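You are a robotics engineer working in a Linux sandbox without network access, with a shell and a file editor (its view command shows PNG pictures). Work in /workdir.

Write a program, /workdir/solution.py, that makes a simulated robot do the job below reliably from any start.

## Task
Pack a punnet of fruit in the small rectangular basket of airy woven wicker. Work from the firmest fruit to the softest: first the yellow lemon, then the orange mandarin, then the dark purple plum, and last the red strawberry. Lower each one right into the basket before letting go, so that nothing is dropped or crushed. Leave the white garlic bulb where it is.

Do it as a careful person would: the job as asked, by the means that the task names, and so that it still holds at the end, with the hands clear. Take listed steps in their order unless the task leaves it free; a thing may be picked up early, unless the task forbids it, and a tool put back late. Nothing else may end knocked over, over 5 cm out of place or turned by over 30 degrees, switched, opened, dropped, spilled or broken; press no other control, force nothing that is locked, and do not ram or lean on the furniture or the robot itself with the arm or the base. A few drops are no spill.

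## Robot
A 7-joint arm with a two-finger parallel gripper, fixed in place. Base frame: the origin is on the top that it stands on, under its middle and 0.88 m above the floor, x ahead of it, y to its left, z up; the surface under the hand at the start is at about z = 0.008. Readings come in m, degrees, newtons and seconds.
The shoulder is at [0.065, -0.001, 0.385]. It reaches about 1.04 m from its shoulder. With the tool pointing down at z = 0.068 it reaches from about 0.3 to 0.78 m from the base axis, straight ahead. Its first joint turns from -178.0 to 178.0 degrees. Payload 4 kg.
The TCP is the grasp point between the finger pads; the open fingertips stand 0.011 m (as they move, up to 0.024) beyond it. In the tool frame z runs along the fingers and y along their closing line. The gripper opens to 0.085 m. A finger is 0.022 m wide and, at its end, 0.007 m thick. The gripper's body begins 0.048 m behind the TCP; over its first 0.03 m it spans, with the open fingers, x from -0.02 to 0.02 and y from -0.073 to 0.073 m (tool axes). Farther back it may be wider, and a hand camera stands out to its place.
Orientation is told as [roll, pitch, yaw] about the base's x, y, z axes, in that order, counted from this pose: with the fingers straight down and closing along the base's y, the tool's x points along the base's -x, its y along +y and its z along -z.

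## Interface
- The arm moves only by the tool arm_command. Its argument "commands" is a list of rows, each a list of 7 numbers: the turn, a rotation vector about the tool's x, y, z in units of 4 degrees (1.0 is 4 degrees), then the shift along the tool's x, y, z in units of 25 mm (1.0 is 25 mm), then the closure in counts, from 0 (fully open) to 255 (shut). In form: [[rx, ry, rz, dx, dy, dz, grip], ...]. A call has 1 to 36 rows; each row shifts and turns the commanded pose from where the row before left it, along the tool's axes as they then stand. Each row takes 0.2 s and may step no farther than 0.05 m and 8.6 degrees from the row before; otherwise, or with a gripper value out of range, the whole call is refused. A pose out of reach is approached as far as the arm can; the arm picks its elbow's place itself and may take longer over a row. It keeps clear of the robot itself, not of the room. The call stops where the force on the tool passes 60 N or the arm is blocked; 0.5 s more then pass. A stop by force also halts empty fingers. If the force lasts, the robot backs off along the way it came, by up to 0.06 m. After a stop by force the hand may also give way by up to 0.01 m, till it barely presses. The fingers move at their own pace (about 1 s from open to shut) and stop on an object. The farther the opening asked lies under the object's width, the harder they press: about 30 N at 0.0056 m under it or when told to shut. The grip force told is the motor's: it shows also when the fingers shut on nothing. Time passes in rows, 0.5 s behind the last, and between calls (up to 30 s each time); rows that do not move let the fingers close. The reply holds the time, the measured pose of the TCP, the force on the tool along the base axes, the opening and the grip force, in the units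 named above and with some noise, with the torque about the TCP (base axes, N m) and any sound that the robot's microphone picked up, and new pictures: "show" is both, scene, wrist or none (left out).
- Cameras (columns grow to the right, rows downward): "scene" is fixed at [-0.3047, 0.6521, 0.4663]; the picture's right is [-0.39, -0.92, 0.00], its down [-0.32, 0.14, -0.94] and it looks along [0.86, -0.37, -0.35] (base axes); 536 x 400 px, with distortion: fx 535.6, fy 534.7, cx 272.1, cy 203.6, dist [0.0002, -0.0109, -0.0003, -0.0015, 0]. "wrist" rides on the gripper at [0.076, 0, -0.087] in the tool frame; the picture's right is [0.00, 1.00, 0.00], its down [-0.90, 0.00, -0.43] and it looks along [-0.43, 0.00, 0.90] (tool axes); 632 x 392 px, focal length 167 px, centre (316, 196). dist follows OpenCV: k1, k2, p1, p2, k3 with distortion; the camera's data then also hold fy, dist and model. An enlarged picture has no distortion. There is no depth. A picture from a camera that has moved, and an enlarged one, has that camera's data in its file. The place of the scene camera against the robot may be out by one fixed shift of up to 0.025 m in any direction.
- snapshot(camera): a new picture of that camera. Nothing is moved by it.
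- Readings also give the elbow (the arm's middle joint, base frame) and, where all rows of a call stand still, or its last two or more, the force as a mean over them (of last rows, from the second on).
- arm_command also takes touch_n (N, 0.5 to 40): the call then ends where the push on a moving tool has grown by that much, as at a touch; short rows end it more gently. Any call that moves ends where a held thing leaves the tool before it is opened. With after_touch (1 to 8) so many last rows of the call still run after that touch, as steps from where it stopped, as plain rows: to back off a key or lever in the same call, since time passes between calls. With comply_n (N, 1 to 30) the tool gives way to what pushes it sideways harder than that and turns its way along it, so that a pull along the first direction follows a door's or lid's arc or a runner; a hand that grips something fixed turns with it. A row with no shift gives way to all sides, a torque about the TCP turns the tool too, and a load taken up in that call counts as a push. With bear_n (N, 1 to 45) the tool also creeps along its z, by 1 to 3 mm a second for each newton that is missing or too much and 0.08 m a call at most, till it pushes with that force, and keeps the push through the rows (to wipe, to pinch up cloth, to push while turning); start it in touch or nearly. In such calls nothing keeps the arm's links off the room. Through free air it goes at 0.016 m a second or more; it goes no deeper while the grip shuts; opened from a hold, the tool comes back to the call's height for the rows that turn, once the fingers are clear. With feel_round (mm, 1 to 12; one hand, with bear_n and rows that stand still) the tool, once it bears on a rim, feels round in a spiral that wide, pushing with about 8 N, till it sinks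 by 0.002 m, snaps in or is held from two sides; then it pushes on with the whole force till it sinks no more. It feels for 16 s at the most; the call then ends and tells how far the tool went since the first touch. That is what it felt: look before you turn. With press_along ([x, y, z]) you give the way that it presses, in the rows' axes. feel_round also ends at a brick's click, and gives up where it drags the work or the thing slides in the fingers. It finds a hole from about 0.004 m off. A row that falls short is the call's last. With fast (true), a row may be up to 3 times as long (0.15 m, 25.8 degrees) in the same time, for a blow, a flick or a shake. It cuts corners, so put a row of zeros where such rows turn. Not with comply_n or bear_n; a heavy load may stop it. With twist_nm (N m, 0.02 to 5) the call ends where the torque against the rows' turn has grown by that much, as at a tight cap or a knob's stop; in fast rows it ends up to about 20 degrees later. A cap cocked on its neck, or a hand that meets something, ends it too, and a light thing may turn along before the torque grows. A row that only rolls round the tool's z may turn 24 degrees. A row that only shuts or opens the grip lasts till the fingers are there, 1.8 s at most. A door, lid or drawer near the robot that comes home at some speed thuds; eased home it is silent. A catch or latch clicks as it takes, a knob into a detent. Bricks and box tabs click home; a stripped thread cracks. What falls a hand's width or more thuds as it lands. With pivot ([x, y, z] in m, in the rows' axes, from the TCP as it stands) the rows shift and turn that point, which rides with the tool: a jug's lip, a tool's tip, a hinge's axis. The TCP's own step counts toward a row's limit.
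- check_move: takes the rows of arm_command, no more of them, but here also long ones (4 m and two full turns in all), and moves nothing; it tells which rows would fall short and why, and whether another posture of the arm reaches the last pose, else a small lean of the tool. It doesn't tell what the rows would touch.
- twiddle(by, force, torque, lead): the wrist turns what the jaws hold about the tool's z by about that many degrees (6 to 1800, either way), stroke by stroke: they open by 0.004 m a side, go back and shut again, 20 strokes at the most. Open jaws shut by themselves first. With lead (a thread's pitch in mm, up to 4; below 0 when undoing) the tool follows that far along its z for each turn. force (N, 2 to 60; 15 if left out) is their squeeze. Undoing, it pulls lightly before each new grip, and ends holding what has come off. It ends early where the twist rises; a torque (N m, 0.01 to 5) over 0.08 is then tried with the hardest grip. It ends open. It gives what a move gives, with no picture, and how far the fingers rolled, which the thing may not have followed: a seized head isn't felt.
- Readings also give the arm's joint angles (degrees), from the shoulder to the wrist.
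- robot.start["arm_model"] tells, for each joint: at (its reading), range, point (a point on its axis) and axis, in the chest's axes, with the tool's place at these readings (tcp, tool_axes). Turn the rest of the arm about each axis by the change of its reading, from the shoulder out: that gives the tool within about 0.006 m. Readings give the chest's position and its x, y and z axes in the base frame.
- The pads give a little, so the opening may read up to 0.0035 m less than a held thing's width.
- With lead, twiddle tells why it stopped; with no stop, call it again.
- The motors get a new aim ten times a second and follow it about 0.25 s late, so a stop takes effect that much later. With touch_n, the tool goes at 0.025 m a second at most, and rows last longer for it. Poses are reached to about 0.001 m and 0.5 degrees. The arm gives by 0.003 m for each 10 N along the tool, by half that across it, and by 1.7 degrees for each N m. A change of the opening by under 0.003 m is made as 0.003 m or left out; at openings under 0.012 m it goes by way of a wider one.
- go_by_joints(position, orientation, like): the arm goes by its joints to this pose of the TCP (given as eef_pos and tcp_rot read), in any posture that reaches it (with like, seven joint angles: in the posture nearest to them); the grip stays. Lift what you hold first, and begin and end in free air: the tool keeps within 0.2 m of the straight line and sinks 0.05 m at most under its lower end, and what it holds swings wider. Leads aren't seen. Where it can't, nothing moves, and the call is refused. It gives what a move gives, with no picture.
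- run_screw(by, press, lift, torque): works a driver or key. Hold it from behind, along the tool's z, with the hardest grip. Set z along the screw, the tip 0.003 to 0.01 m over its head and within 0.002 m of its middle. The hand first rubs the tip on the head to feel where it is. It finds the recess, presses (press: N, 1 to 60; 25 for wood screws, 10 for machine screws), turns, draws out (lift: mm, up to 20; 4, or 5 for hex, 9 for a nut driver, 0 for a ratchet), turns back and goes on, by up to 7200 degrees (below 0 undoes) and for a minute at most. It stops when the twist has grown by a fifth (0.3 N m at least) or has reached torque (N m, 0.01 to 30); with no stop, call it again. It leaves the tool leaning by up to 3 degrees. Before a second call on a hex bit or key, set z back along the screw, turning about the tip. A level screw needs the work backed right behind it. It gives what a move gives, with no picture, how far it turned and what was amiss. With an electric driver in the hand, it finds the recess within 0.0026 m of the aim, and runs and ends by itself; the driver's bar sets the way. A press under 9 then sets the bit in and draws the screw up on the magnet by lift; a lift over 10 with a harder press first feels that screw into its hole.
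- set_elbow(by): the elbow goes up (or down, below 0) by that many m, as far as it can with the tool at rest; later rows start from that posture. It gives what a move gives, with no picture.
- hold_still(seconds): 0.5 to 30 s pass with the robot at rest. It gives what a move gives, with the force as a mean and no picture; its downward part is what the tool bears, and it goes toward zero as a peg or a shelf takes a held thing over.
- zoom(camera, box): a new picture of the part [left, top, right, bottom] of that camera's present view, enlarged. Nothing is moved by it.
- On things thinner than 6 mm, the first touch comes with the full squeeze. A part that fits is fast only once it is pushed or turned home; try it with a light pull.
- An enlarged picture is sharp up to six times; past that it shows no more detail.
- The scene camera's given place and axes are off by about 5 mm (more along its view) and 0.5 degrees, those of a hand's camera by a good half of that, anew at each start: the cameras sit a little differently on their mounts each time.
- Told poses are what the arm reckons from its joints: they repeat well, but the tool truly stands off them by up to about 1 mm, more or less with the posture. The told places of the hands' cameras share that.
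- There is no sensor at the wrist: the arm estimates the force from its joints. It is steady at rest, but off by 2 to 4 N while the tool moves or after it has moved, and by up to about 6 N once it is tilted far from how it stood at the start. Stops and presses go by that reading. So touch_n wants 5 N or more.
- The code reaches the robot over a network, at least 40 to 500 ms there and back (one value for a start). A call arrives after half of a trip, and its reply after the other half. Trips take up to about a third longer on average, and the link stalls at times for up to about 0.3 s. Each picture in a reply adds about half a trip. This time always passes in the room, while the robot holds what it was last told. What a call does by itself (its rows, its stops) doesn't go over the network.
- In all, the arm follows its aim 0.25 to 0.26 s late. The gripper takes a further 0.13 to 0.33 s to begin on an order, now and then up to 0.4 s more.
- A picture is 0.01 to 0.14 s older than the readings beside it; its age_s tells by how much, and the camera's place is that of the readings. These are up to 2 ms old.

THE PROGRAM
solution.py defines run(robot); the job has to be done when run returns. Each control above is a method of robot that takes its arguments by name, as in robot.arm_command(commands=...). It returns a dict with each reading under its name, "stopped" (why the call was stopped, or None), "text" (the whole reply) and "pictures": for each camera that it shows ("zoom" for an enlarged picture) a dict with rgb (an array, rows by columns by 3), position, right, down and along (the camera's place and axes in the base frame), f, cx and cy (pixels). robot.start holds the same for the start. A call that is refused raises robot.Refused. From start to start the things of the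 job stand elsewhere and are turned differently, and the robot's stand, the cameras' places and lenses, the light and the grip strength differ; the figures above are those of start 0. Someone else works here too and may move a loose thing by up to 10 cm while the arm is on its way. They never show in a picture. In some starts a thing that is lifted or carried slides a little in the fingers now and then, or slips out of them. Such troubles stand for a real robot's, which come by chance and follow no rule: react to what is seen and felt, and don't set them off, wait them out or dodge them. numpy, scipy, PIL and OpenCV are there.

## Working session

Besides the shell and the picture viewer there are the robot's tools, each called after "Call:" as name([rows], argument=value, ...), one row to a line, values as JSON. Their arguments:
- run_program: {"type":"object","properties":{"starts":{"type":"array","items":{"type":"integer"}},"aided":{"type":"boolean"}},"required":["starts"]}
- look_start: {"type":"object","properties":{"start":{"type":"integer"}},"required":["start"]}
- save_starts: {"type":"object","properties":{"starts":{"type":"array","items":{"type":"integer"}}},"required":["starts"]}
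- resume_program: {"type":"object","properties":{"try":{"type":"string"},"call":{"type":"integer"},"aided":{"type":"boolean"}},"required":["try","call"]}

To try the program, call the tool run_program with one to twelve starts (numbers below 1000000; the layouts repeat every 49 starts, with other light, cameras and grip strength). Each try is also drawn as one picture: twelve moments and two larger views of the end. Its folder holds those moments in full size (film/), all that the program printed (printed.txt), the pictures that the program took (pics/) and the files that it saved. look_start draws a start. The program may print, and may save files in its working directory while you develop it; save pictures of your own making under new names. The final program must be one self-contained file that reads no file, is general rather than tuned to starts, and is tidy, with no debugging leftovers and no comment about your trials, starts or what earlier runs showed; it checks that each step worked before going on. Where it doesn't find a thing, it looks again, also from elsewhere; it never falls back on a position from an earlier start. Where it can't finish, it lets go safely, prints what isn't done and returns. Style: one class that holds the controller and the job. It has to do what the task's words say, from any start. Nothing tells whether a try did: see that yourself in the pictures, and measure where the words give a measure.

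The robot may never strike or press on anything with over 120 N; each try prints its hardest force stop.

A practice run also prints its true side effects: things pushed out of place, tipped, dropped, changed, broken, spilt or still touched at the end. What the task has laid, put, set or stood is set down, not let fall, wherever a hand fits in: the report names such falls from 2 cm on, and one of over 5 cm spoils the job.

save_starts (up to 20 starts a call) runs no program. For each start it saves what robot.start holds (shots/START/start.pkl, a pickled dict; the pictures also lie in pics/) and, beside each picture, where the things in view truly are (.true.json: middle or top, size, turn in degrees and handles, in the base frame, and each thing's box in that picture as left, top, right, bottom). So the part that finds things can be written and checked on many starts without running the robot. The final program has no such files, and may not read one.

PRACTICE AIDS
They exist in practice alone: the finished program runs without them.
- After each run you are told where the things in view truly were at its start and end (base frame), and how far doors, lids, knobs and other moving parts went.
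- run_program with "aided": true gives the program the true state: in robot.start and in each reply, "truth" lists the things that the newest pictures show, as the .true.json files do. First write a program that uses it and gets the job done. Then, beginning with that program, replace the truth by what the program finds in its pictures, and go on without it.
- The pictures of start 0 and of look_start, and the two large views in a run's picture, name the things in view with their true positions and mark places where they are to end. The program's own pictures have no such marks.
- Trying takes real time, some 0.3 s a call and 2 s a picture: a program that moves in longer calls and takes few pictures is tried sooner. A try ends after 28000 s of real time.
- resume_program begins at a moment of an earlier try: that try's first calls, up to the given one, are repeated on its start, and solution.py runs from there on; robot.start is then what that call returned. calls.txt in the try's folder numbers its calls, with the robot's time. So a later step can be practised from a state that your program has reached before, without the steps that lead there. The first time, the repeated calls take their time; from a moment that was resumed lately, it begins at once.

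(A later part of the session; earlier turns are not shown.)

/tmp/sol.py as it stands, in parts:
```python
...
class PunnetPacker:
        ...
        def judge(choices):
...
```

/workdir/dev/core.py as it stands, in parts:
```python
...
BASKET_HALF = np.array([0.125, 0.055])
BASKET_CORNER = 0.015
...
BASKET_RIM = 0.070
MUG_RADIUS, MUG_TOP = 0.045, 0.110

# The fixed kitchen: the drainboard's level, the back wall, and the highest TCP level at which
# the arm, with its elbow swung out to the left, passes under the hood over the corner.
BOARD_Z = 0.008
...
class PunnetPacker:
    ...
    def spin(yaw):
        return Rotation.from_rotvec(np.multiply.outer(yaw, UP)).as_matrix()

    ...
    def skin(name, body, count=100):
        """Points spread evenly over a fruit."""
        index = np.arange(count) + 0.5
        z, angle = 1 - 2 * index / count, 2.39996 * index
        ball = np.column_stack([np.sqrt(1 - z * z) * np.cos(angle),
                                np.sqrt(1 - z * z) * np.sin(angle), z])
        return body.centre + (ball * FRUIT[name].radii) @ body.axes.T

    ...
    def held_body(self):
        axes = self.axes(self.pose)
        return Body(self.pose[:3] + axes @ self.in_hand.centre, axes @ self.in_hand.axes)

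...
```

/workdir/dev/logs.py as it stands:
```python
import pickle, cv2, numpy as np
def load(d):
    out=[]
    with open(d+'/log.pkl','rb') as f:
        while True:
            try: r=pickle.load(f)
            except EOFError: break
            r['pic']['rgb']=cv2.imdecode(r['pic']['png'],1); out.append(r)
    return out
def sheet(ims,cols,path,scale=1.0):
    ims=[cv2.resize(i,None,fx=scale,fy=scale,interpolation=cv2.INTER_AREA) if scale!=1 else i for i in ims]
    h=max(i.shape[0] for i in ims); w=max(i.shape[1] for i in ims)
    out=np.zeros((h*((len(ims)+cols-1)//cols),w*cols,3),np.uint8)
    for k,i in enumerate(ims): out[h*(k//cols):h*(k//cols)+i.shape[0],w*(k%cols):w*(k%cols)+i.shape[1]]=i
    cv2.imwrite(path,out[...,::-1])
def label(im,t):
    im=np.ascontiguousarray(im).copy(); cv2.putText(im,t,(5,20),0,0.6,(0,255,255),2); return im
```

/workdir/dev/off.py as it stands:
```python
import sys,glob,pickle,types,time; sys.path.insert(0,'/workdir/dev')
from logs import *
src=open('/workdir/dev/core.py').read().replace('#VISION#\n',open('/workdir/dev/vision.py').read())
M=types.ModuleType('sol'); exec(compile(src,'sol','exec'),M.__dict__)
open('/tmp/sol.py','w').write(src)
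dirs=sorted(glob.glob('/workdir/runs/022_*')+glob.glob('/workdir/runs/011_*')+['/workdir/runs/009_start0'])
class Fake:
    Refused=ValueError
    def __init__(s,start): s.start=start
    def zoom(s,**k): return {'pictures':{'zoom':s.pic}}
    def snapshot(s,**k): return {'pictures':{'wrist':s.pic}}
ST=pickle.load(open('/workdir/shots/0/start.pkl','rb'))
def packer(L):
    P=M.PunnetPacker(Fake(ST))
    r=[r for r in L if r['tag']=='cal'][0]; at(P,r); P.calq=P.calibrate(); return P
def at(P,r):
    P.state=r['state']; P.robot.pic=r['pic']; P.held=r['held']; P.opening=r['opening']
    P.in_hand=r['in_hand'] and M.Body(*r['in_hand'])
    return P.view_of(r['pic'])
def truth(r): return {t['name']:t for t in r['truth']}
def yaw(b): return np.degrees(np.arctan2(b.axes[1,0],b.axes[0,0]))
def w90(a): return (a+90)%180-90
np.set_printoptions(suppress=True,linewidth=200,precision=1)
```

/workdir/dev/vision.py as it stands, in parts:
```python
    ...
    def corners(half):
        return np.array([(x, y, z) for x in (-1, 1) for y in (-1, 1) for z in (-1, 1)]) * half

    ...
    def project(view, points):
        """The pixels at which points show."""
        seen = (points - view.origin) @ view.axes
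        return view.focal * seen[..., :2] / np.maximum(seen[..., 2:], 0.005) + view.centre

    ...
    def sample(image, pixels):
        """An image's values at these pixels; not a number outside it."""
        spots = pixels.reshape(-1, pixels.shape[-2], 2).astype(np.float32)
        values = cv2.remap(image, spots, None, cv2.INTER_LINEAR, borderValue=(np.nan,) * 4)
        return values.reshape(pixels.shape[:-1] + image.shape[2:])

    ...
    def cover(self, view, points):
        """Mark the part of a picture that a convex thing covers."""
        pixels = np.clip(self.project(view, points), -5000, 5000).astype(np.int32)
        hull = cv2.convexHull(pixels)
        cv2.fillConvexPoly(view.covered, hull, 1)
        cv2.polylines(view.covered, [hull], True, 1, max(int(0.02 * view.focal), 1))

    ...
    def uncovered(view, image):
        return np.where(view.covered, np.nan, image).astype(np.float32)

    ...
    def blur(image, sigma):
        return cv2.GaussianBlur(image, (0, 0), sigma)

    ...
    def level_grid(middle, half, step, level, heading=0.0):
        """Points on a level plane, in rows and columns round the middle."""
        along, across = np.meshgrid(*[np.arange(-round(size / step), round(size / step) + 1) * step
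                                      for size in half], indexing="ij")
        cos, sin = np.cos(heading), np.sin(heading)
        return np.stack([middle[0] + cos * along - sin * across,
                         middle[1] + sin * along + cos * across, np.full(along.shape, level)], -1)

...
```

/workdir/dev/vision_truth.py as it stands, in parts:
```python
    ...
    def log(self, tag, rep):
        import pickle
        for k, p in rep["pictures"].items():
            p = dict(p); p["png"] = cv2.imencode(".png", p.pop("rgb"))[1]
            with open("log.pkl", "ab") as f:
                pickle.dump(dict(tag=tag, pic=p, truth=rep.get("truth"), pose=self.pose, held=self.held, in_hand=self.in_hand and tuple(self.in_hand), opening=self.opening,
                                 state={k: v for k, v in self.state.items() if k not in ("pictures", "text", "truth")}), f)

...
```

View /workdir/pics/m.png

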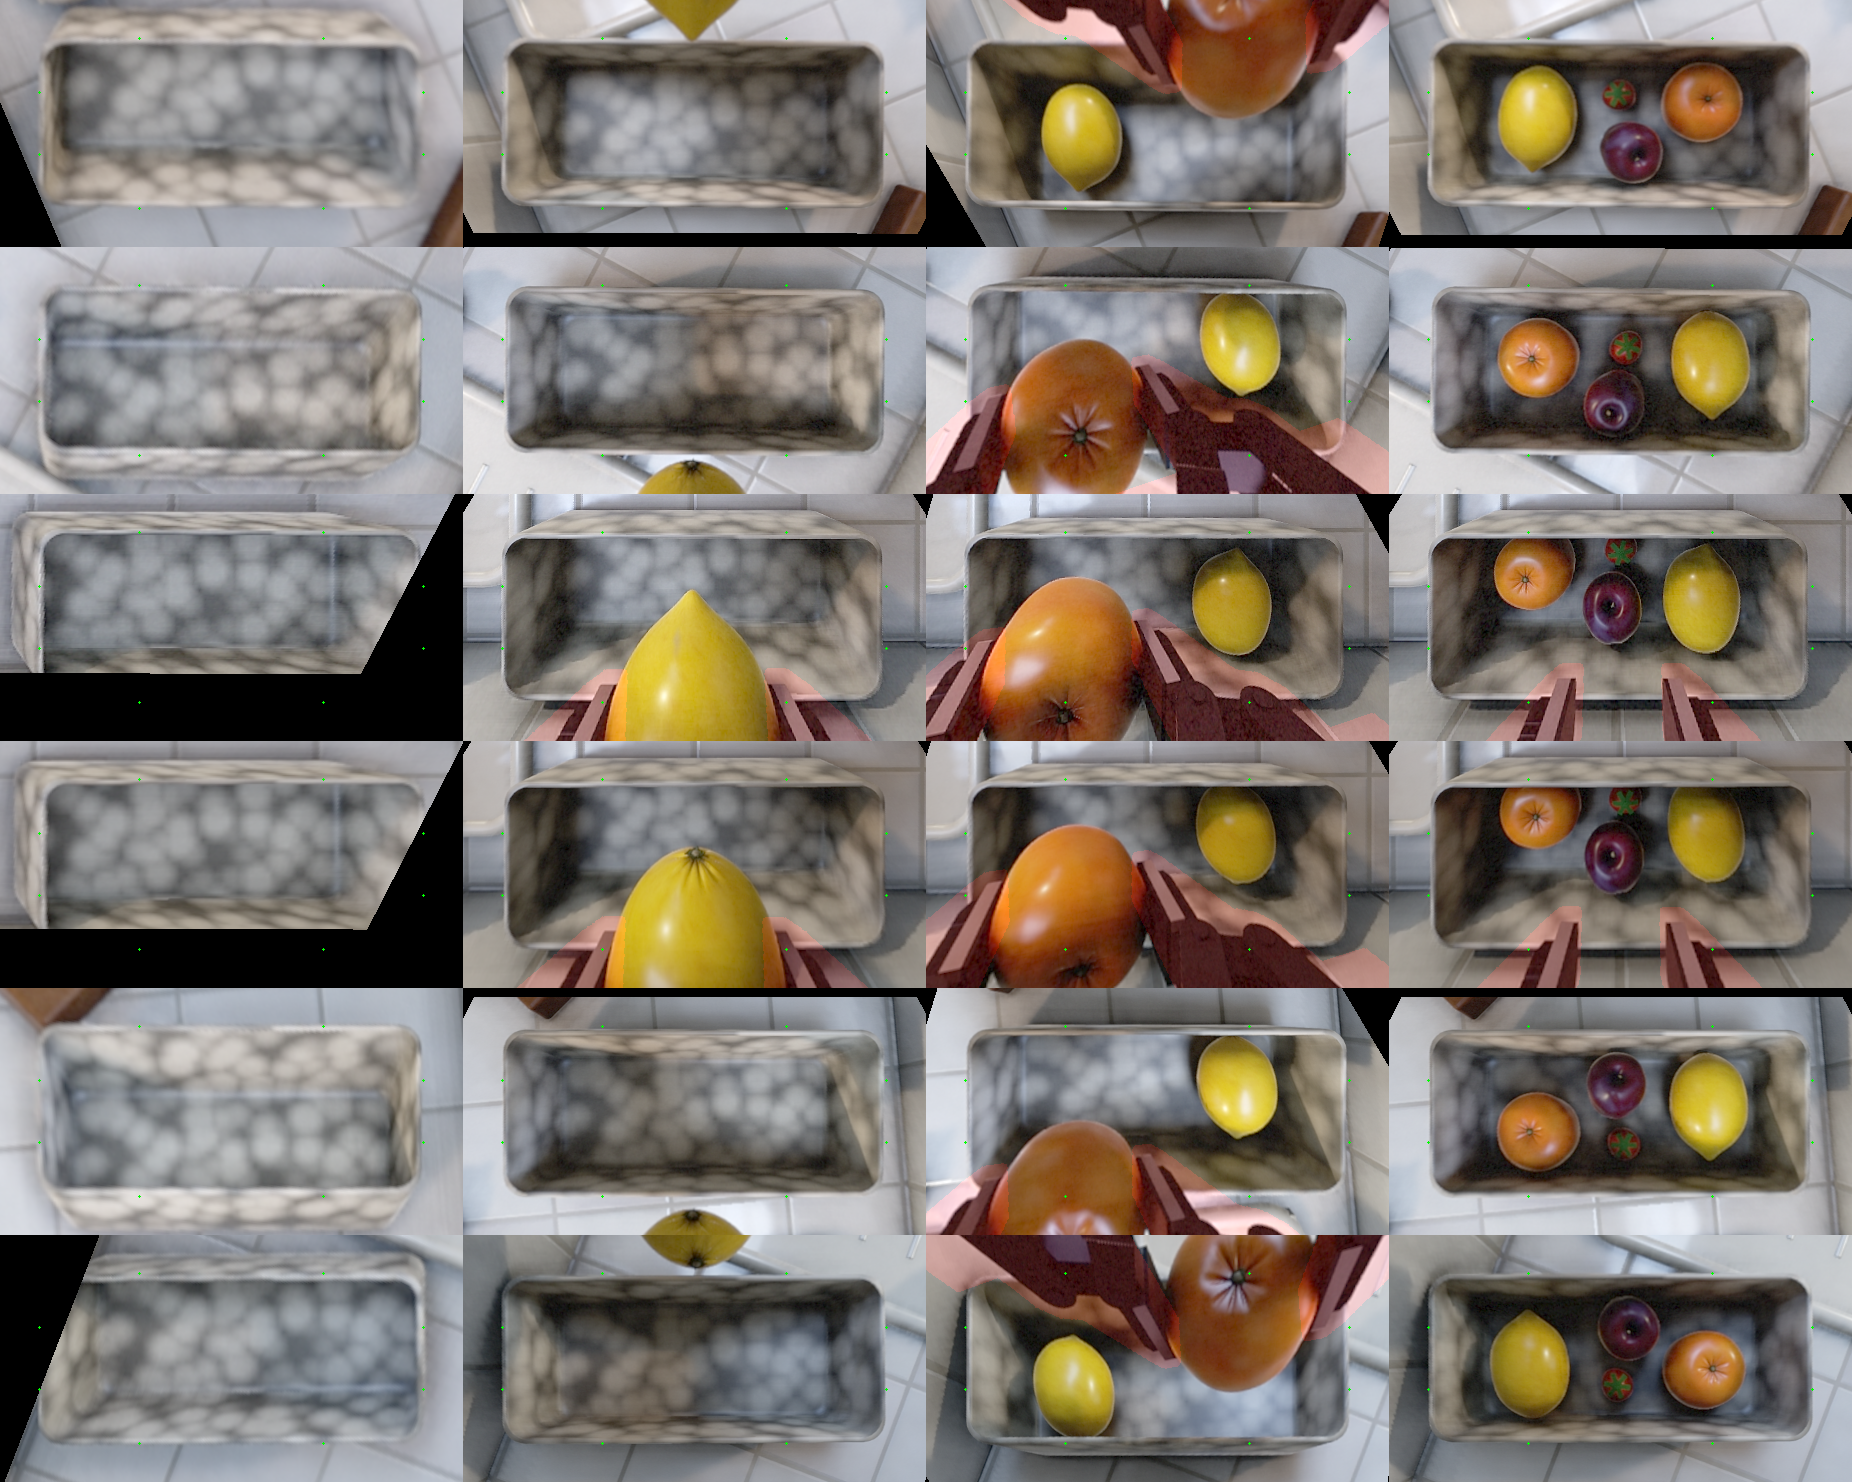

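```bash
cd /workdir; cat >> dev/vision.py <<'E'

    # ------------------------------------------------------------------ finding the basket

    def match_rim(self, view, middle, half, headings, step, woven=False):
        """The basket within the area whose rim best follows the picture's edges, and its score."""
        pixel = (view.origin[2] - BASKET_RIM) / view.focal
        light = np.log(self.blur(view.rgb.mean(2), max(0.5 * step / pixel, 0.7)) + 12)
        light = self.uncovered(view, light)
        rim = np.round((BASKET_HALF - 0.003) / step).astype(int)
        sides = np.round((BASKET_HALF - BASKET_CORNER) / step).astype(int) * 2 + 1
        run = int(0.01 / step) * 2 + 1
        found = []
        for heading in headings:
            reach = np.abs(self.spin(heading)[:2, :2]).T @ half + BASKET_HALF + 0.01
            grid = self.level_grid(middle, reach, step, BASKET_RIM - 0.001, heading)
            flat = self.sample(light, self.project(view, grid))
            strengths = []
            for axis, box in enumerate(((1, run), (run, 1))):
                slope = np.gradient(flat, axis=axis) * min(0.001 / step, 1.0) ** 0.5 * max(0.001 / step, 1)
                seen = np.isfinite(slope)
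                edge = np.tanh(np.abs(cv2.blur(np.nan_to_num(slope), box[::-1])) / 0.05)
                edge = self.blur(np.where(seen, edge, 0.3).astype(np.float32), max(0.001 / step, 0.6))
                edge = cv2.blur(edge, (1, sides[0]) if axis else (sides[1], 1))
                strengths += [np.roll(edge, way * rim[axis], axis) for way in (-1, 1)]
            score = np.mean(np.sqrt(np.maximum(strengths, 0)), axis=0) ** 2
            if woven:
                score *= cv2.blur(self.mottle(flat, step), tuple(sides[::-1]))
            score[np.any(np.abs(grid[..., :2] - middle[:2]) > half, axis=-1)] = 0
            best = np.unravel_index(np.argmax(score), score.shape)
            found.append((score[best], *grid[best][:2], heading))
        score, *basket = max(found)
        return np.array(basket), score

    def mottle(self, flat, step):
        """Near one where a level picture is spotted as wicker is; plain faces and lines give zero."""
        smooth = self.blur(flat, 0.003 / step)
        (xx, xy), (_, yy) = (np.gradient(slope) for slope in np.gradient(smooth))
        lesser = np.abs(np.abs(xx + yy) - np.hypot(xx - yy, 2 * xy)) / 2 * (0.003 / step) ** 2
        return np.nan_to_num(np.tanh(lesser / 0.015), nan=0.15).astype(np.float32)

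    def refine_basket(self, view, basket):
        for half, turn, count, step in ((0.03, 0.24, 13, 0.0015), (0.004, 0.03, 9, 0.0005)):
            basket, score = self.match_rim(view, basket, np.full(2, half),
                                           basket[2] + np.linspace(-turn, turn, count), step)
        return basket, score

    def spot_vessel(self, view, name):
        """Where the dark rim of the mug or the glass shows, and how clearly."""
        radius, top = VESSELS[name]
        grid = self.level_grid(*COUNTER, 0.001, top)
        light = self.uncovered(view, np.log(view.rgb.min(2) + 12))
        flat = self.sample(light, self.project(view, grid))
        flat = np.nan_to_num(flat, nan=np.nanmedian(flat))
        line = np.tanh(cv2.morphologyEx(flat, cv2.MORPH_BLACKHAT, np.ones((9, 9))) / 0.5)
        ring = np.abs(np.hypot(*np.mgrid[-50:51, -50:51]) - 1000 * radius + 1.5) < 1.5
        score = cv2.filter2D(line, -1, ring.astype(np.float32) / ring.sum())
        best = np.unravel_index(np.argmax(score), score.shape)
        return grid[best][:2], score[best]
E
python3 - <<'E'
s=open('/workdir/dev/core.py').read()
s=s.replace('MUG_RADIUS, MUG_TOP = 0.045, 0.110\n','MUG_RADIUS, MUG_TOP = 0.045, 0.110\nVESSELS = {"mug": (0.036, 0.108), "glass": (0.022, 0.063)}\nCOUNTER = (np.array([0.45, 0.37]), np.array([0.27, 0.45]))\n')
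open('/workdir/dev/core.py','w').write(s)
E
cat > dev/x10.py <<'E'
from off import *
import collections
E=collections.defaultdict(list)
def err(P,b,t): 
    return [*((b[:2]-t['centre'][:2])*1000@P.spin(np.radians(t['yaw']))[:2,:2]),w90(np.degrees(b[2])-t['yaw'])]
rng=np.random.default_rng(0)
for d in dirs:
    L=load(d); P=packer(L); k=0
    for r in L:
        if r['tag']=='survey':
            v=at(P,r); T=truth(r); t=T['condiment basket']; t0=time.time()
            b,s=P.match_rim(v,*M.COUNTER,np.arange(0,np.pi,.06),.003,True); t1=time.time()-t0
            v2=v._replace(covered=v.covered.copy()); 
            P.cover(v2,P.corners([.1,.03,.035])@P.spin(np.radians(t['yaw'])).T+t['centre'])
            b2,s2=P.match_rim(v2,*M.COUNTER,np.arange(0,np.pi,.06),.003,True)
            out=[]
            for n,tn in(('mug','red mug'),('glass','small glass')):
                c,q=P.spot_vessel(v,n); out+=[*(1000*(c-T[tn]['centre'][:2])),100*q]
            print(d[-11:],np.array(err(P,b,t)),round(s,2),round(s2,2),np.array(out),round(t1,1))
        if r['tag']=='basket':
            v=at(P,r); t=truth(r)['condiment basket']
            if P.held: P.cover(v,P.skin(P.held,P.held_body()))
            g=np.array([*t['centre'][:2],np.radians(t['yaw'])])+rng.uniform(-1,1,3)*[.02,.02,.15]
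            b,s=P.refine_basket(v,g); e=err(P,b,t)
            if np.abs(e).max()>2.5: print('    ',k,np.array(e),s)
            E[k%3].append(e+[100*s]); k+=1
for k in E:
    a=np.array(E[k]); print(k,len(a),'mean',a.mean(0),'sd',a.std(0),'min',a.min(0),'max',a.max(0))
E
time python3 dev/x10.py
```

```text
/009_start0 [ -2.  -16.8   1.1] 0.5 0.21 [-9.  14.  71.1  0.  -1.  53.2] 0.7
/011_start1 [-46.3 -18.7   2.8] 0.47 0.22 [-9.  15.  83.6  0.   0.  70.4] 0.6
     7 [ 2.6 -0.   0.9] 0.7318668
011_start12 [-46.9 -22.2  -0.6] 0.46 0.22 [-10.   15.   82.7  -1.    1.   65.7] 0.6
011_start18 [-25.8 -13.4  -0.6] 0.51 0.24 [-7.  15.  84.   3.   0.  65.2] 0.6
     4 [  1.8 -15.3   3. ] 0.6656889
     7 [  1.9 -23.7   3.7] 0.7051313
/011_start3 [ 3.4 -0.3  2.7] 0.56 0.23 [-10.   14.   81.   -1.   -1.   65.7] 0.6
/011_start5 [-2.5 -1.3  0.4] 0.5 0.23 [-10.   15.   78.5  -1.    0.   62.8] 0.6
/011_start8 [-2.6 -0.9  1.6] 0.55 0.22 [-12.   14.   81.4  -4.   -2.   66.5] 0.6
     4 [-2.6  0.4  0.3] 0.81677365
022_start10 [ 0.4 -1.8  1.7] 0.49 0.22 [-10.   13.   85.9  -2.   -2.   72.5] 0.7
022_start11 [-18.    1.2   1.3] 0.47 0.23 [-10.   16.   89.4  -1.    1.   78.2] 0.7
     6 [-0.4  2.7  0.2] 0.91137254
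     8 [13.2  0.5 -0.8] 0.8774464
022_start13 [-46.1 -21.7   2.8] 0.47 0.23 [-12.   14.   88.6  -4.   -1.   84. ] 0.7
022_start14 [15.4  6.7 -5.6] 0.53 0.22 [-9.  15.  83.2  0.   0.  68.4] 0.7
022_start15 [-28.9 -16.4  -0.6] 0.48 0.23 [-9.  15.  91.6 -1.   0.  80.9] 0.7
022_start16 [-25.9 -16.4  -0.6] 0.49 0.21 [-10.   14.   79.9  -1.   -2.   66.2] 0.6
022_start17 [-2.6 -0.9  2.9] 0.5 0.22 [-11.   15.   71.8 -20.  -94.   56.9] 0.7
/022_start2 [-0.3 -2.7  1.9] 0.49 0.2 [-10.   13.   74.6  -1.   -3.   58.6] 0.7
/022_start4 [ -3.3 -20.1  -3.1] 0.55 0.23 [-10.   14.   82.1  -1.   -2.   66.7] 0.7
/022_start6 [-2.3 -0.6 -0.6] 0.52 0.22 [-10.   14.   82.1  -1.   -2.   65.3] 0.7
/022_start7 [15.  -1.  -0.9] 0.5 0.21 [-8.  14.  80.6  1.  -1.  63. ] 0.7
/022_start9 [-1.7 -0.9  0.4] 0.5 0.22 [-11.   12.   68.2 -21.  -96.   53.8] 0.7
0 76 mean [ 0.1  0.6  0.3 87.6] sd [1.2 0.7 0.5 6.6] min [-2.4 -1.2 -0.8 74.1] max [ 2.4  2.7  1.2 94.5]
1 76 mean [-0.  -0.4  0.3 76.2] sd [1.2 3.4 0.7 4.7] min [ -2.6 -23.7  -1.4  66.6] max [ 2.6  2.   3.7 87.4]
2 76 mean [ 0.2  0.7  0.2 89.5] sd [1.9 0.9 0.5 4. ] min [-1.9 -1.2 -0.8 80.7] max [13.2  2.3  1.4 95.1]
real	1m6.809s
user	1m7.943s
sys	0m1.428s
```

```bash
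cd /workdir; cat > dev/x11.py <<'E'
from off import *
import collections
Pr=collections.defaultdict(list)
for d in dirs:
    L=load(d); P=packer(L)
    bs=[r for r in L if r['tag']=='basket']
    for key,r in (('survey',[r for r in L if r['tag']=='survey'][0]),('close',bs[0]),('close',bs[5]),('close',bs[11])):
        v=at(P,r); t=truth(r)['condiment basket']
        if P.held: P.cover(v,P.skin(P.held,P.held_body()))
        g=P.level_grid(t['centre'],[.14,.07],.0005,.069,np.radians(t['yaw']))
        f=P.sample(P.uncovered(v,np.log(v.rgb.mean(2)+12)),P.project(v,g))
        for nm,a in (('long',np.nanmean(f[80:-80,-60:],0)),('long',np.nanmean(f[80:-80,59::-1],0)),('end',np.nanmean(f[-60:,70:-70],1)),('end',np.nanmean(f[59::-1,70:-70],1))):
            Pr[key,nm].append(a)
ims=[]
for k,v in Pr.items():
    im=np.full((400,600,3),255,np.uint8)
    for x in range(0,600,20): cv2.line(im,(x+10,0),(x+10,400),(220,220,220) if x!=280 else (255,0,0),1)
    for a in v[:60]:
        if np.isfinite(a).all():
            cv2.polylines(im,[np.column_stack([np.arange(60)*10,300-150*(a-a[10:18].mean())]).astype(np.int32)],False,np.random.randint(0,200,3).tolist(),1)
    ims.append(label(im,str(k)))
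sheet(ims,2,'/workdir/pics/m.png')
E
python3 -W ignore dev/x11.py
```

```text
(no output)
```

View /workdir/pics/m.png

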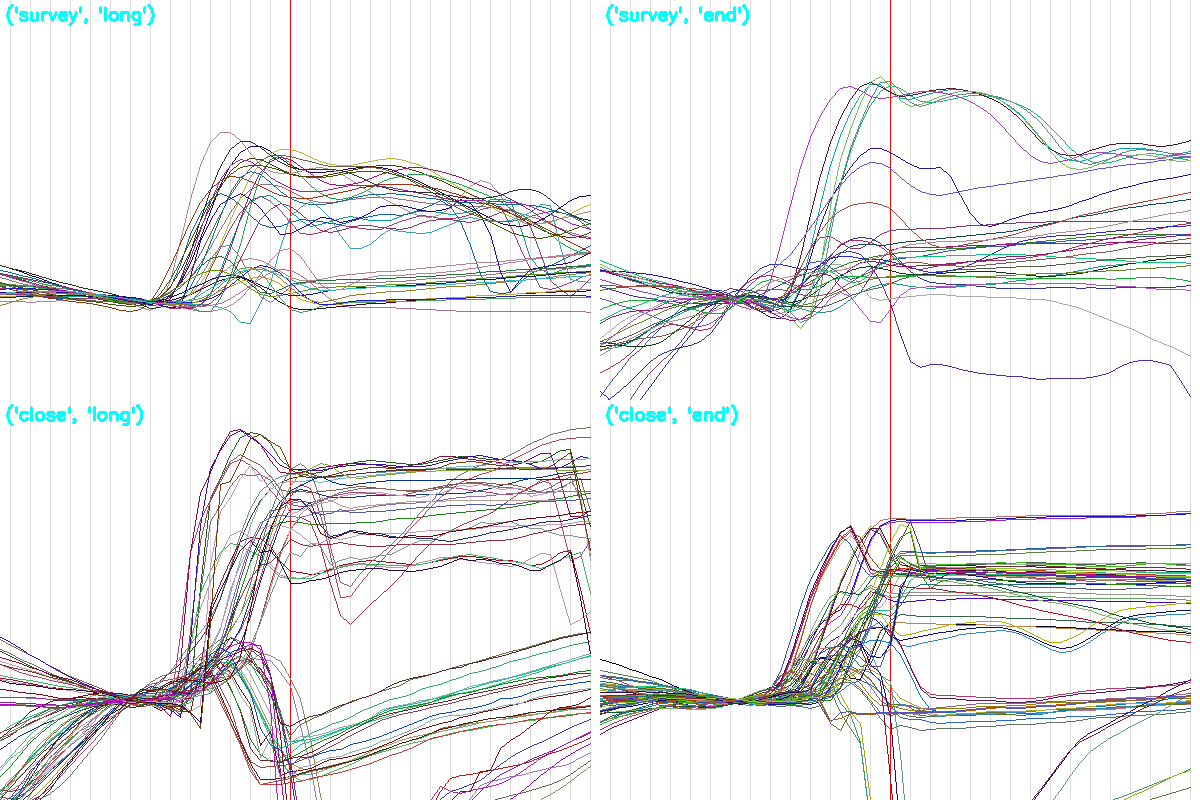

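```bash
cd /workdir; python3 - <<'E'
s=open('dev/vision.py').read()
a=s.index('    def match_rim'); b=s.index('    def mottle')
s=s[:a]+'''    def match_rim(self, view, middle, half, headings, step):
        """The basket within the area that fits the picture best, and how well.

        Its inside is mottled, the light rises outward at the rim's inner edge, and it changes
        either way at the outer edge.
        """
        pixel = (view.origin[2] - BASKET_RIM) / view.focal
        light = np.log(self.blur(view.rgb.mean(2), max(0.5 * step / pixel, 0.7)) + 12)
        light = self.uncovered(view, light)
        inner, outer = (np.round((BASKET_HALF - inset) / step).astype(int) for inset in (0.0045, 0.0015))
        sides = np.round((BASKET_HALF - BASKET_CORNER) / step).astype(int) * 2 + 1
        run = int(0.01 / step) * 2 + 1
        found = []
        for heading in headings:
            reach = np.abs(self.spin(heading)[:2, :2]).T @ half + BASKET_HALF + 0.01
            grid = self.level_grid(middle, reach, step, BASKET_RIM - 0.001, heading)
            flat = self.sample(light, self.project(view, grid))
            strengths = []
            for axis, short, whole in ((0, (run, 1), (sides[1], 1)), (1, (1, run), (1, sides[0]))):
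                slope = np.gradient(flat, axis=axis)
                edge = np.tanh(cv2.blur(np.nan_to_num(slope), short) / (2.5 * np.sqrt(step)))
                rise, change, unseen = (
                    cv2.blur(self.blur(part.astype(np.float32), max(0.0007 / step, 0.5)), whole)
                    for part in (edge, np.abs(edge), np.isnan(slope)))
                strengths += [np.roll(0.7 * way * rise + 0.15 * unseen, -way * inner[axis], axis)
                              + np.roll(0.3 * change, -way * outer[axis], axis) for way in (-1, 1)]
            score = np.mean(np.sqrt(np.maximum(strengths, 0.01)), axis=0) ** 2
            if step > 0.001:
                score *= cv2.blur(self.mottle(flat, step), tuple(sides[::-1]))
            score[np.any(np.abs(grid[..., :2] - middle[:2]) > half, axis=-1)] = 0
            best = np.unravel_index(np.argmax(score), score.shape)
            found.append((score[best], *grid[best][:2], heading))
        score, *basket = max(found)
        return np.array(basket), score

'''+s[b:]
a=s.index('    def refine_basket'); b=s.index('    def spot_vessel')
s=s[:a]+'''    def find_basket(self, view, middle, half, headings):
        basket, woven = self.match_rim(view, middle, half, headings, 0.002)
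        for half, turn, step in ((0.008, 0.06, 0.001), (0.002, 0.015, 0.0005)):
            basket, score = self.match_rim(view, basket, np.full(2, half),
                                           basket[2] + np.linspace(-turn, turn, 7), step)
        return basket, score, woven

'''+s[b:]
open('dev/vision.py','w').write(s)
E
cat > dev/x10.py <<'E'
from off import *
import collections
from multiprocessing import Pool
cv2.setNumThreads(1)
def err(P,b,t): 
    return [*((b[:2]-t['centre'][:2])*1000@P.spin(np.radians(t['yaw']))[:2,:2]),w90(np.degrees(b[2])-t['yaw'])]
def one(d):
    rng=np.random.default_rng(0); R=[]
    L=load(d); P=packer(L); k=0
    for r in L:
        if r['tag'] in('survey','basket'):
            v=at(P,r); T=truth(r); t=T['condiment basket']; t0=time.time()
            if P.held: P.cover(v,P.skin(P.held,P.held_body()))
            if r['tag']=='survey': key='s'; A=(*M.COUNTER,np.arange(0,np.pi,.05))
            else:
                key=k%3; k+=1
                g=np.array([*t['centre'][:2],np.radians(t['yaw'])])+rng.uniform(-1,1,3)*[.08,.08,.3]
                A=(g,np.array([.11,.11]),g[2]+np.arange(-.5,.51,.05))
            b,s,w=P.find_basket(v,*A); e=err(P,b,t); t1=time.time()-t0
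            if np.abs(e).max()>2.7: print(d[-10:],key,k,np.array(e),round(s,2),round(w,2))
            R.append((key,e+[100*s,100*w,t1]))
            if key=='s' or k in(1,12):
                P.cover(v,P.corners([.125,.055,.035])@P.spin(np.radians(t['yaw'])).T+t['centre'])
                b,s,w=P.find_basket(v,*A); R.append(('no'+str(key),[0,0,0,100*s,100*w,0]))
    return R
E=collections.defaultdict(list)
with Pool(2) as p:
    for R in p.map(one,dirs):
        for k,e in R: E[k].append(e)
for k in E:
    a=np.array(E[k]); print(k,len(a),'mean',a.mean(0),'sd',a.std(0),'min',a.min(0),'max',a.max(0))
E
time OMP_NUM_THREADS=1 python3 dev/x10.py
```

```text
s 19 mean [-1.5 -4.5  0.4 45.3 37.6  2.3] sd [7.  6.6 0.4 6.3 5.6 0.1] min [-14.6 -19.1  -0.3  37.9  28.6   2.1] max [12.2  1.2  1.3 61.7 45.6  2.5]
nos 19 mean [ 0.   0.   0.  21.1 14.1  0. ] sd [0.  0.  0.  4.6 1.1 0. ] min [ 0.   0.   0.  16.6 11.6  0. ] max [ 0.   0.   0.  33.9 15.5  0. ]
0 76 mean [-0.  -6.5  0.1 61.6 48.9  0.3] sd [ 4.8 10.4  0.6  9.5  9.4  0. ] min [-24.2 -22.4  -2.3  42.   28.9   0.3] max [13.5 11.2  2.  75.7 61.4  0.3]
no0 19 mean [ 0.   0.   0.  26.8  4.9  0. ] sd [0.  0.  0.  3.  0.7 0. ] min [ 0.   0.   0.  18.7  4.   0. ] max [ 0.   0.   0.  31.4  6.4  0. ]
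1 76 mean [-0.1 -9.   0.3 49.9 29.   0.3] sd [ 5.9 14.6  2.3  9.9  8.1  0. ] min [-28.6 -29.7  -7.9  27.3  21.1   0.3] max [25.2 35.3 11.6 76.9 50.6  0.3]
2 76 mean [-0.2 -5.9  0.1 62.5 51.2  0.3] sd [ 5.3 10.9  0.7  9.2  6.   0. ] min [-23.4 -22.5  -1.7  42.7  40.3   0.3] max [13.6 11.5  1.8 76.  60.4  0.3]
no2 19 mean [ 0.   0.   0.  26.8  5.5  0. ] sd [0.  0.  0.  5.5 0.8 0. ] min [ 0.   0.   0.  20.   4.4  0. ] max [ 0.   0.   0.  35.2  6.7  0. ]
real	1m28.601s
user	2m46.341s
sys	0m1.677s
```

```bash
cd /workdir; cat > dev/x12.py <<'E'
from off import *
ims=[]
for d in [dirs[i] for i in (4,9,14,17)]:
    L=load(d); P=packer(L)
    bs=[r for r in L if r['tag']=='basket']
    for r in ([r for r in L if r['tag']=='survey'][0],bs[0],bs[11]):
        v=at(P,r); t=truth(r)['condiment basket']
        if P.held: P.cover(v,P.skin(P.held,P.held_body()))
        step=.002
        light=P.uncovered(v,np.log(P.blur(v.rgb.mean(2),1.0)+12))
        g=P.level_grid(t['centre'],[.2,.13],step,.069,np.radians(t['yaw']))
        f=P.sample(light,P.project(v,g)); m=P.mottle(f,step)
        e=np.tanh(cv2.blur(np.nan_to_num(np.gradient(f,axis=1)),(1,11))/.11)
        im=np.hstack([(np.nan_to_num(f)-2.5)/3,m,e/2+.5]); im=np.clip(im*255,0,255).astype(np.uint8)
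        ims.append(np.dstack([im]*3))
sheet(ims,3,'/workdir/pics/m.png',1.4)
E
python3 -W ignore dev/x12.py
```

```text
(no output)
```

View /workdir/pics/m.png

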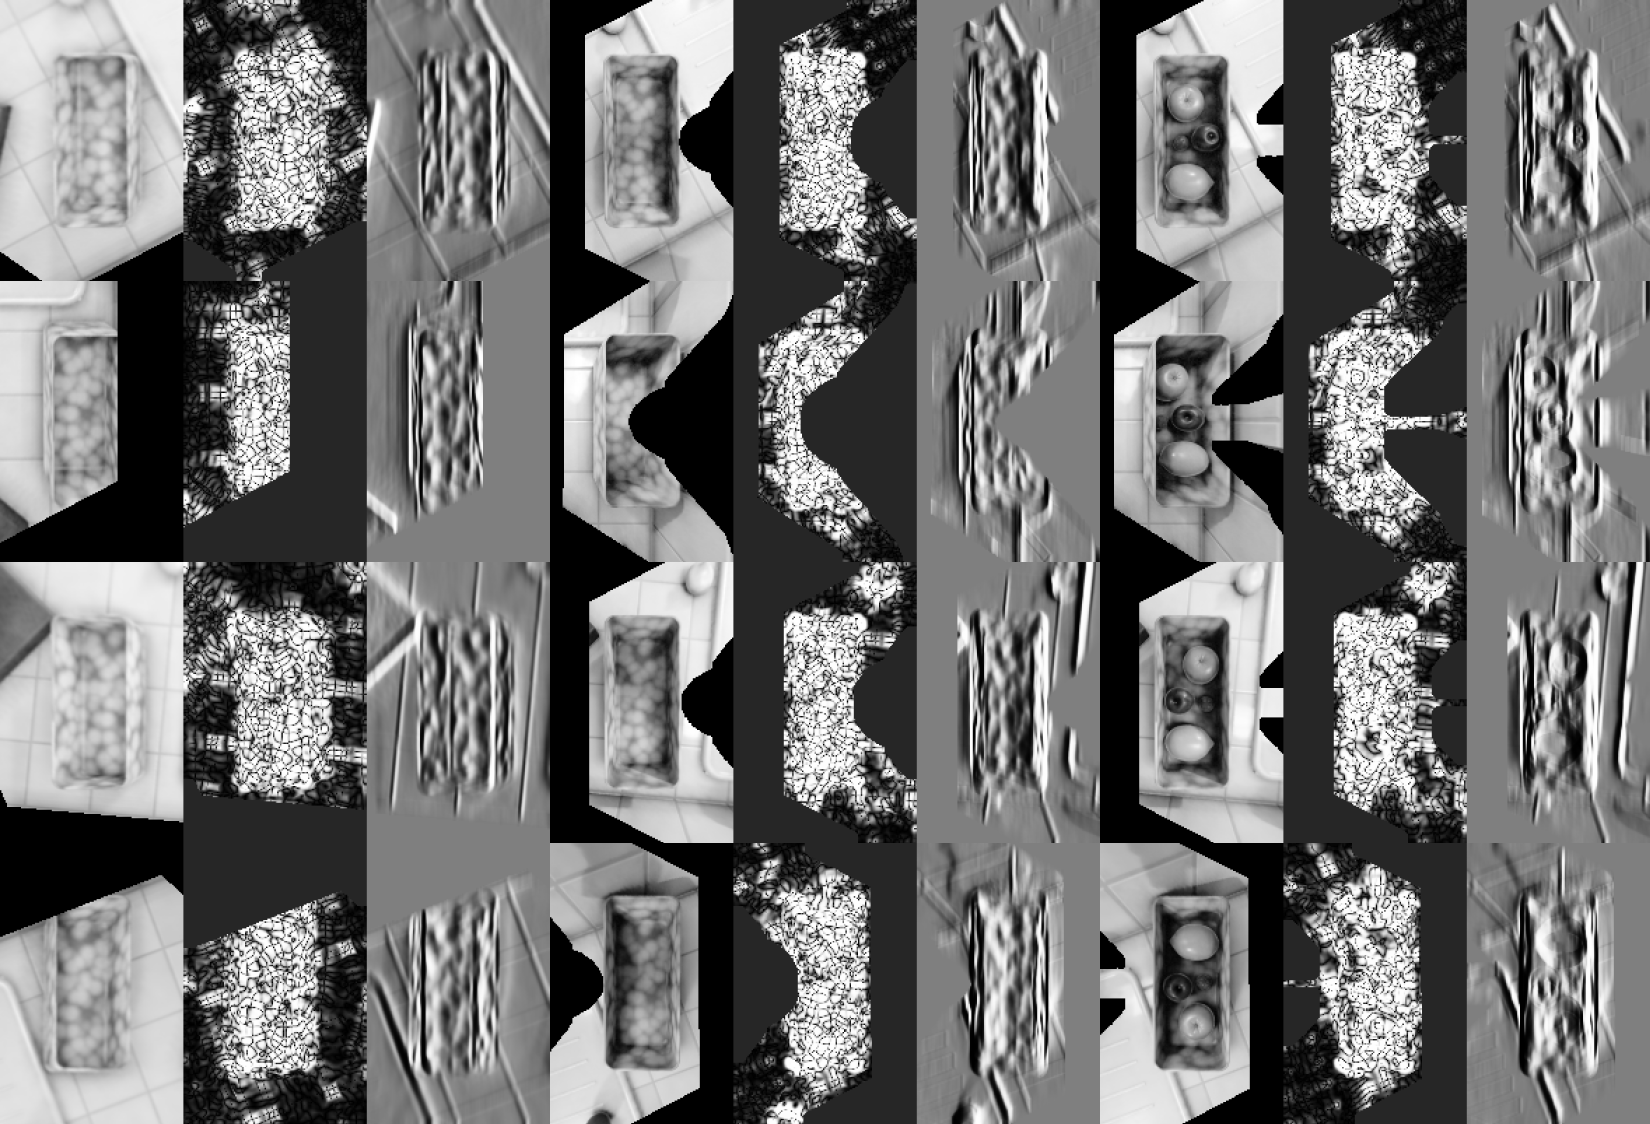

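```bash
cd /workdir; python3 - <<'E'
s=open('dev/vision.py').read()
a=s.index('    def match_rim'); b=s.index('    def spot_vessel')
s=s[:a]+'''    def weave_score(self, flat, step):
        """How much of a basket round each point is mottled as wicker is; lines don't count."""
        (xx, xy), (_, yy) = (np.gradient(slope) for slope in np.gradient(self.blur(flat, 0.003 / step)))
        lesser = np.abs(np.abs(xx + yy) - np.hypot(xx - yy, 2 * xy)) / 2 * (0.003 / step) ** 2
        mottle = np.nan_to_num(np.tanh(lesser / 0.025), nan=0.3).astype(np.float32)
        return cv2.blur(mottle, tuple(int(half / step) * 2 + 1 for half in BASKET_HALF[::-1]))

    def rim_score(self, flat, step):
        """How well a rim round each point follows sharp edges.

        The light rises outward at a rim's inner edge, and changes either way at its outer edge.
        """
        strengths = []
        for axis, turn in ((0, 1), (1, -1)):
            slope = np.gradient(flat, axis=axis)
            run, side = (int(half / step) * 2 + 1
                         for half in (0.01, BASKET_HALF[1 - axis] - BASKET_CORNER))
            edge = cv2.blur(np.nan_to_num(slope), (run, 1)[::turn])
            edge = np.tanh((edge - self.blur(edge, 0.004 / step)) / (1.5 * np.sqrt(step)))
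            rise, change, unseen = (
                cv2.blur(self.blur(part.astype(np.float32), 0.0007 / step), (side, 1)[::turn])
                for part in (edge, np.abs(edge), np.isnan(slope)))
            inner, outer = (round((BASKET_HALF[axis] - inset) / step) for inset in (0.0045, 0.0015))
            strengths += [np.roll(0.6 * way * rise + 0.15 * unseen, -way * inner, axis)
                          + np.roll(0.4 * change, -way * outer, axis) for way in (-1, 1)]
        return np.mean(np.sqrt(np.maximum(strengths, 0.05)), axis=0) ** 2

    def match_basket(self, view, judge, guess, half, turn, step):
        """The basket within half of the guess's place and turn of its heading that scores best."""
        pixel = (view.origin[2] - BASKET_RIM) / view.focal
        light = np.log(self.blur(view.rgb.mean(2), max(0.5 * step / pixel, 0.6)) + 12)
        light = self.uncovered(view, light)
        found = []
        for heading in guess[2] + np.linspace(-turn, turn, int(turn / step / 25) * 2 + 3):
            reach = np.abs(self.spin(heading)[:2, :2]).T @ (np.ones(2) * half) + BASKET_HALF + 0.01
            grid = self.level_grid(guess, reach, step, BASKET_RIM - 0.001, heading)
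            score = judge(self.sample(light, self.project(view, grid)), step)
            score[np.any(np.abs(grid[..., :2] - guess[:2]) > half, axis=-1)] = 0
            best = np.unravel_index(np.argmax(score), score.shape)
            found.append((score[best], *grid[best][:2], heading))
        score, *basket = max(found)
        return np.array(basket), score

    def find_basket(self, view, guess, half, turn):
        """The basket in a picture, first by its weave and then by its rim; None if it isn't there."""
        basket, woven = self.match_basket(view, self.weave_score, guess, half, turn, 0.003)
        basket, _ = self.match_basket(view, self.rim_score, basket, 0.05, 0.35, 0.001)
        basket, score = self.match_basket(view, self.rim_score, basket, 0.002, 0.02, 0.0005)
        return basket, score, woven

'''+s[b:]
open('dev/vision.py','w').write(s)
s=open('dev/x10.py').read()
s=s.replace("A=(*M.COUNTER,np.arange(0,np.pi,.05))","A=(np.r_[M.COUNTER[0],0],M.COUNTER[1],np.pi/2)").replace("A=(g,np.array([.11,.11]),g[2]+np.arange(-.5,.51,.05))","A=(g,.11,.6)").replace("round(w,2))","round(w,2),flush=True)")
open('dev/x10.py','w').write(s)
E
time OMP_NUM_THREADS=1 python3 dev/x10.py | tail -40
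```

```text
011_start8 0 4 [ 0.1 -5.8 -0. ] 0.53 0.56
22_start13 1 5 [-3.1 -1.1  0.4] 0.57 0.41
011_start8 2 6 [-0.5 -5.7  0.4] 0.55 0.56
011_start8 2 9 [ 0.1 -5.5  0.4] 0.55 0.57
22_start13 1 11 [-2.7 -0.5 -0.2] 0.6 0.41
22_start10 1 2 [-1.9 -8.2  0.3] 0.53 0.41
22_start14 2 3 [-1.2 -6.   0.1] 0.53 0.56
22_start10 1 5 [ -2.5 -10.6   1.1] 0.55 0.41
22_start14 0 7 [-0.6 -6.2 -0.4] 0.57 0.56
22_start10 0 7 [-1.5 -6.3  0. ] 0.58 0.55
22_start14 2 9 [-1.  -5.8 -0.2] 0.57 0.58
22_start14 0 10 [-0.7 -5.6 -0.1] 0.55 0.58
22_start14 2 12 [-1.  -5.7 -0.3] 0.56 0.58
22_start15 s 0 [ -1.3 -11.4   0.8] 0.43 0.48
22_start11 s 0 [8.4 1.2 0.1] 0.46 0.52
22_start11 0 1 [-1.3 -6.2  0.1] 0.53 0.57
22_start11 2 3 [-1.6 -6.5  0.1] 0.55 0.56
22_start11 0 4 [-1.8 -5.7 -0.3] 0.57 0.57
22_start11 2 6 [-1.9 -5.3 -0.3] 0.58 0.56
22_start11 0 7 [-1.6 -5.2 -0.4] 0.55 0.56
22_start11 1 8 [-2.  -8.4  0.4] 0.5 0.41
22_start11 2 9 [-1.7 -6.2 -0.5] 0.55 0.56
22_start11 0 10 [-1.6 -5.6 -0.1] 0.57 0.57
22_start11 2 12 [-1.5 -6.2 -0.3] 0.57 0.56
22_start16 s 0 [-52. -14.   0.] 0.35 0.48
22_start17 s 0 [-5.8  0.1  0.8] 0.42 0.52
022_start6 s 0 [-5.2  0.9 -0.4] 0.53 0.55
022_start2 s 0 [ 4.1 -1.9 -0.1] 0.46 0.54
022_start2 2 3 [-0.4 -5.9  0.1] 0.52 0.55
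022_start7 1 5 [1.3 9.2 0.3] 0.53 0.41
022_start2 0 10 [-0.8 -6.  -0.7] 0.51 0.56
022_start2 2 12 [-0.9 -5.7 -0.3] 0.57 0.56
022_start9 s 0 [-3.  -0.8 -0.1] 0.48 0.54
s 19 mean [-3.7 -2.2  0.3 49.1 51.9  0.8] sd [11.9  4.4  0.4  8.2  3.1  0. ] min [-52.  -14.   -0.4  35.2  46.7   0.7] max [ 8.4  1.5  1.  68.1 55.5  0.8]
nos 19 mean [ 0.   0.   0.  22.9 36.7  0. ] sd [0.  0.  0.  1.2 0.4 0. ] min [ 0.   0.   0.  21.3 36.   0. ] max [ 0.   0.   0.  25.2 37.7  0. ]
0 76 mean [-0.2 -0.2  0.  61.8 53.   0.4] sd [0.9 2.4 0.7 4.9 4.4 0. ] min [-2.2 -6.3 -4.7 48.4 43.9  0.4] max [ 1.5  7.8  0.9 71.1 57.9  0.5]
no0 19 mean [ 0.   0.   0.  23.  30.6  0. ] sd [0.  0.  0.  3.9 0.4 0. ] min [ 0.   0.   0.  15.9 30.2  0. ] max [ 0.   0.   0.  28.4 31.7  0. ]
1 76 mean [-0.3 -0.1  0.1 58.8 44.   0.4] sd [1.  2.4 0.4 5.5 4.3 0. ] min [ -3.1 -10.6  -0.7  45.1  40.    0.4] max [ 1.4  9.2  1.1 71.1 55.1  0.5]
2 76 mean [-0.3 -0.4 -0.1 64.8 54.2  0.4] sd [1.  2.8 1.1 7.2 2.8 0. ] min [-2.5 -6.5 -5.1 46.9 48.6  0.4] max [ 1.5  8.   1.1 76.3 58.1  0.5]
no2 19 mean [ 0.   0.   0.  26.6 30.6  0. ] sd [0.  0.  0.  3.3 0.3 0. ] min [ 0.   0.   0.  18.2 30.2  0. ] max [ 0.   0.   0.  31.1 31.4  0. ]
real	1m16.914s
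user	2m25.658s
sys	0m0.662s
```

```bash
cd /workdir; cat > dev/x12.py <<'E'
from off import *
ims=[]
for d,k in [('022_start11',0),('011_start8',5),('022_start2',11),('022_start16',0)]:
    L=load('/workdir/runs/'+d); P=packer(L)
    r=[r for r in L if r['tag']=='basket'][k]
    v=at(P,r); t=truth(r)['condiment basket']
    if P.held: P.cover(v,P.skin(P.held,P.held_body()))
    step=.001
    light=P.uncovered(v,np.log(P.blur(v.rgb.mean(2),.7)+12))
    g=P.level_grid(t['centre'],[.14,.075],step,.069,np.radians(t['yaw']))
    f=P.sample(light,P.project(v,g))
    e=cv2.blur(np.nan_to_num(np.gradient(f,axis=1)),(1,21)); e=np.tanh((e-P.blur(e,4))/.047)
    im=np.hstack([(np.nan_to_num(f)-2.5)/3,e/2+.5]); im=np.dstack([np.clip(im*255,0,255).astype(np.uint8)]*3)
    for o in (0,151):
        for y in (-50,50): im[::10,o+75+y]=(255,0,0)
    ims.append(cv2.resize(im,None,fx=3,fy=3,interpolation=cv2.INTER_NEAREST))
sheet(ims,2,'/workdir/pics/m.png')
E
python3 -W ignore dev/x12.py
```

```text
(no output)
```

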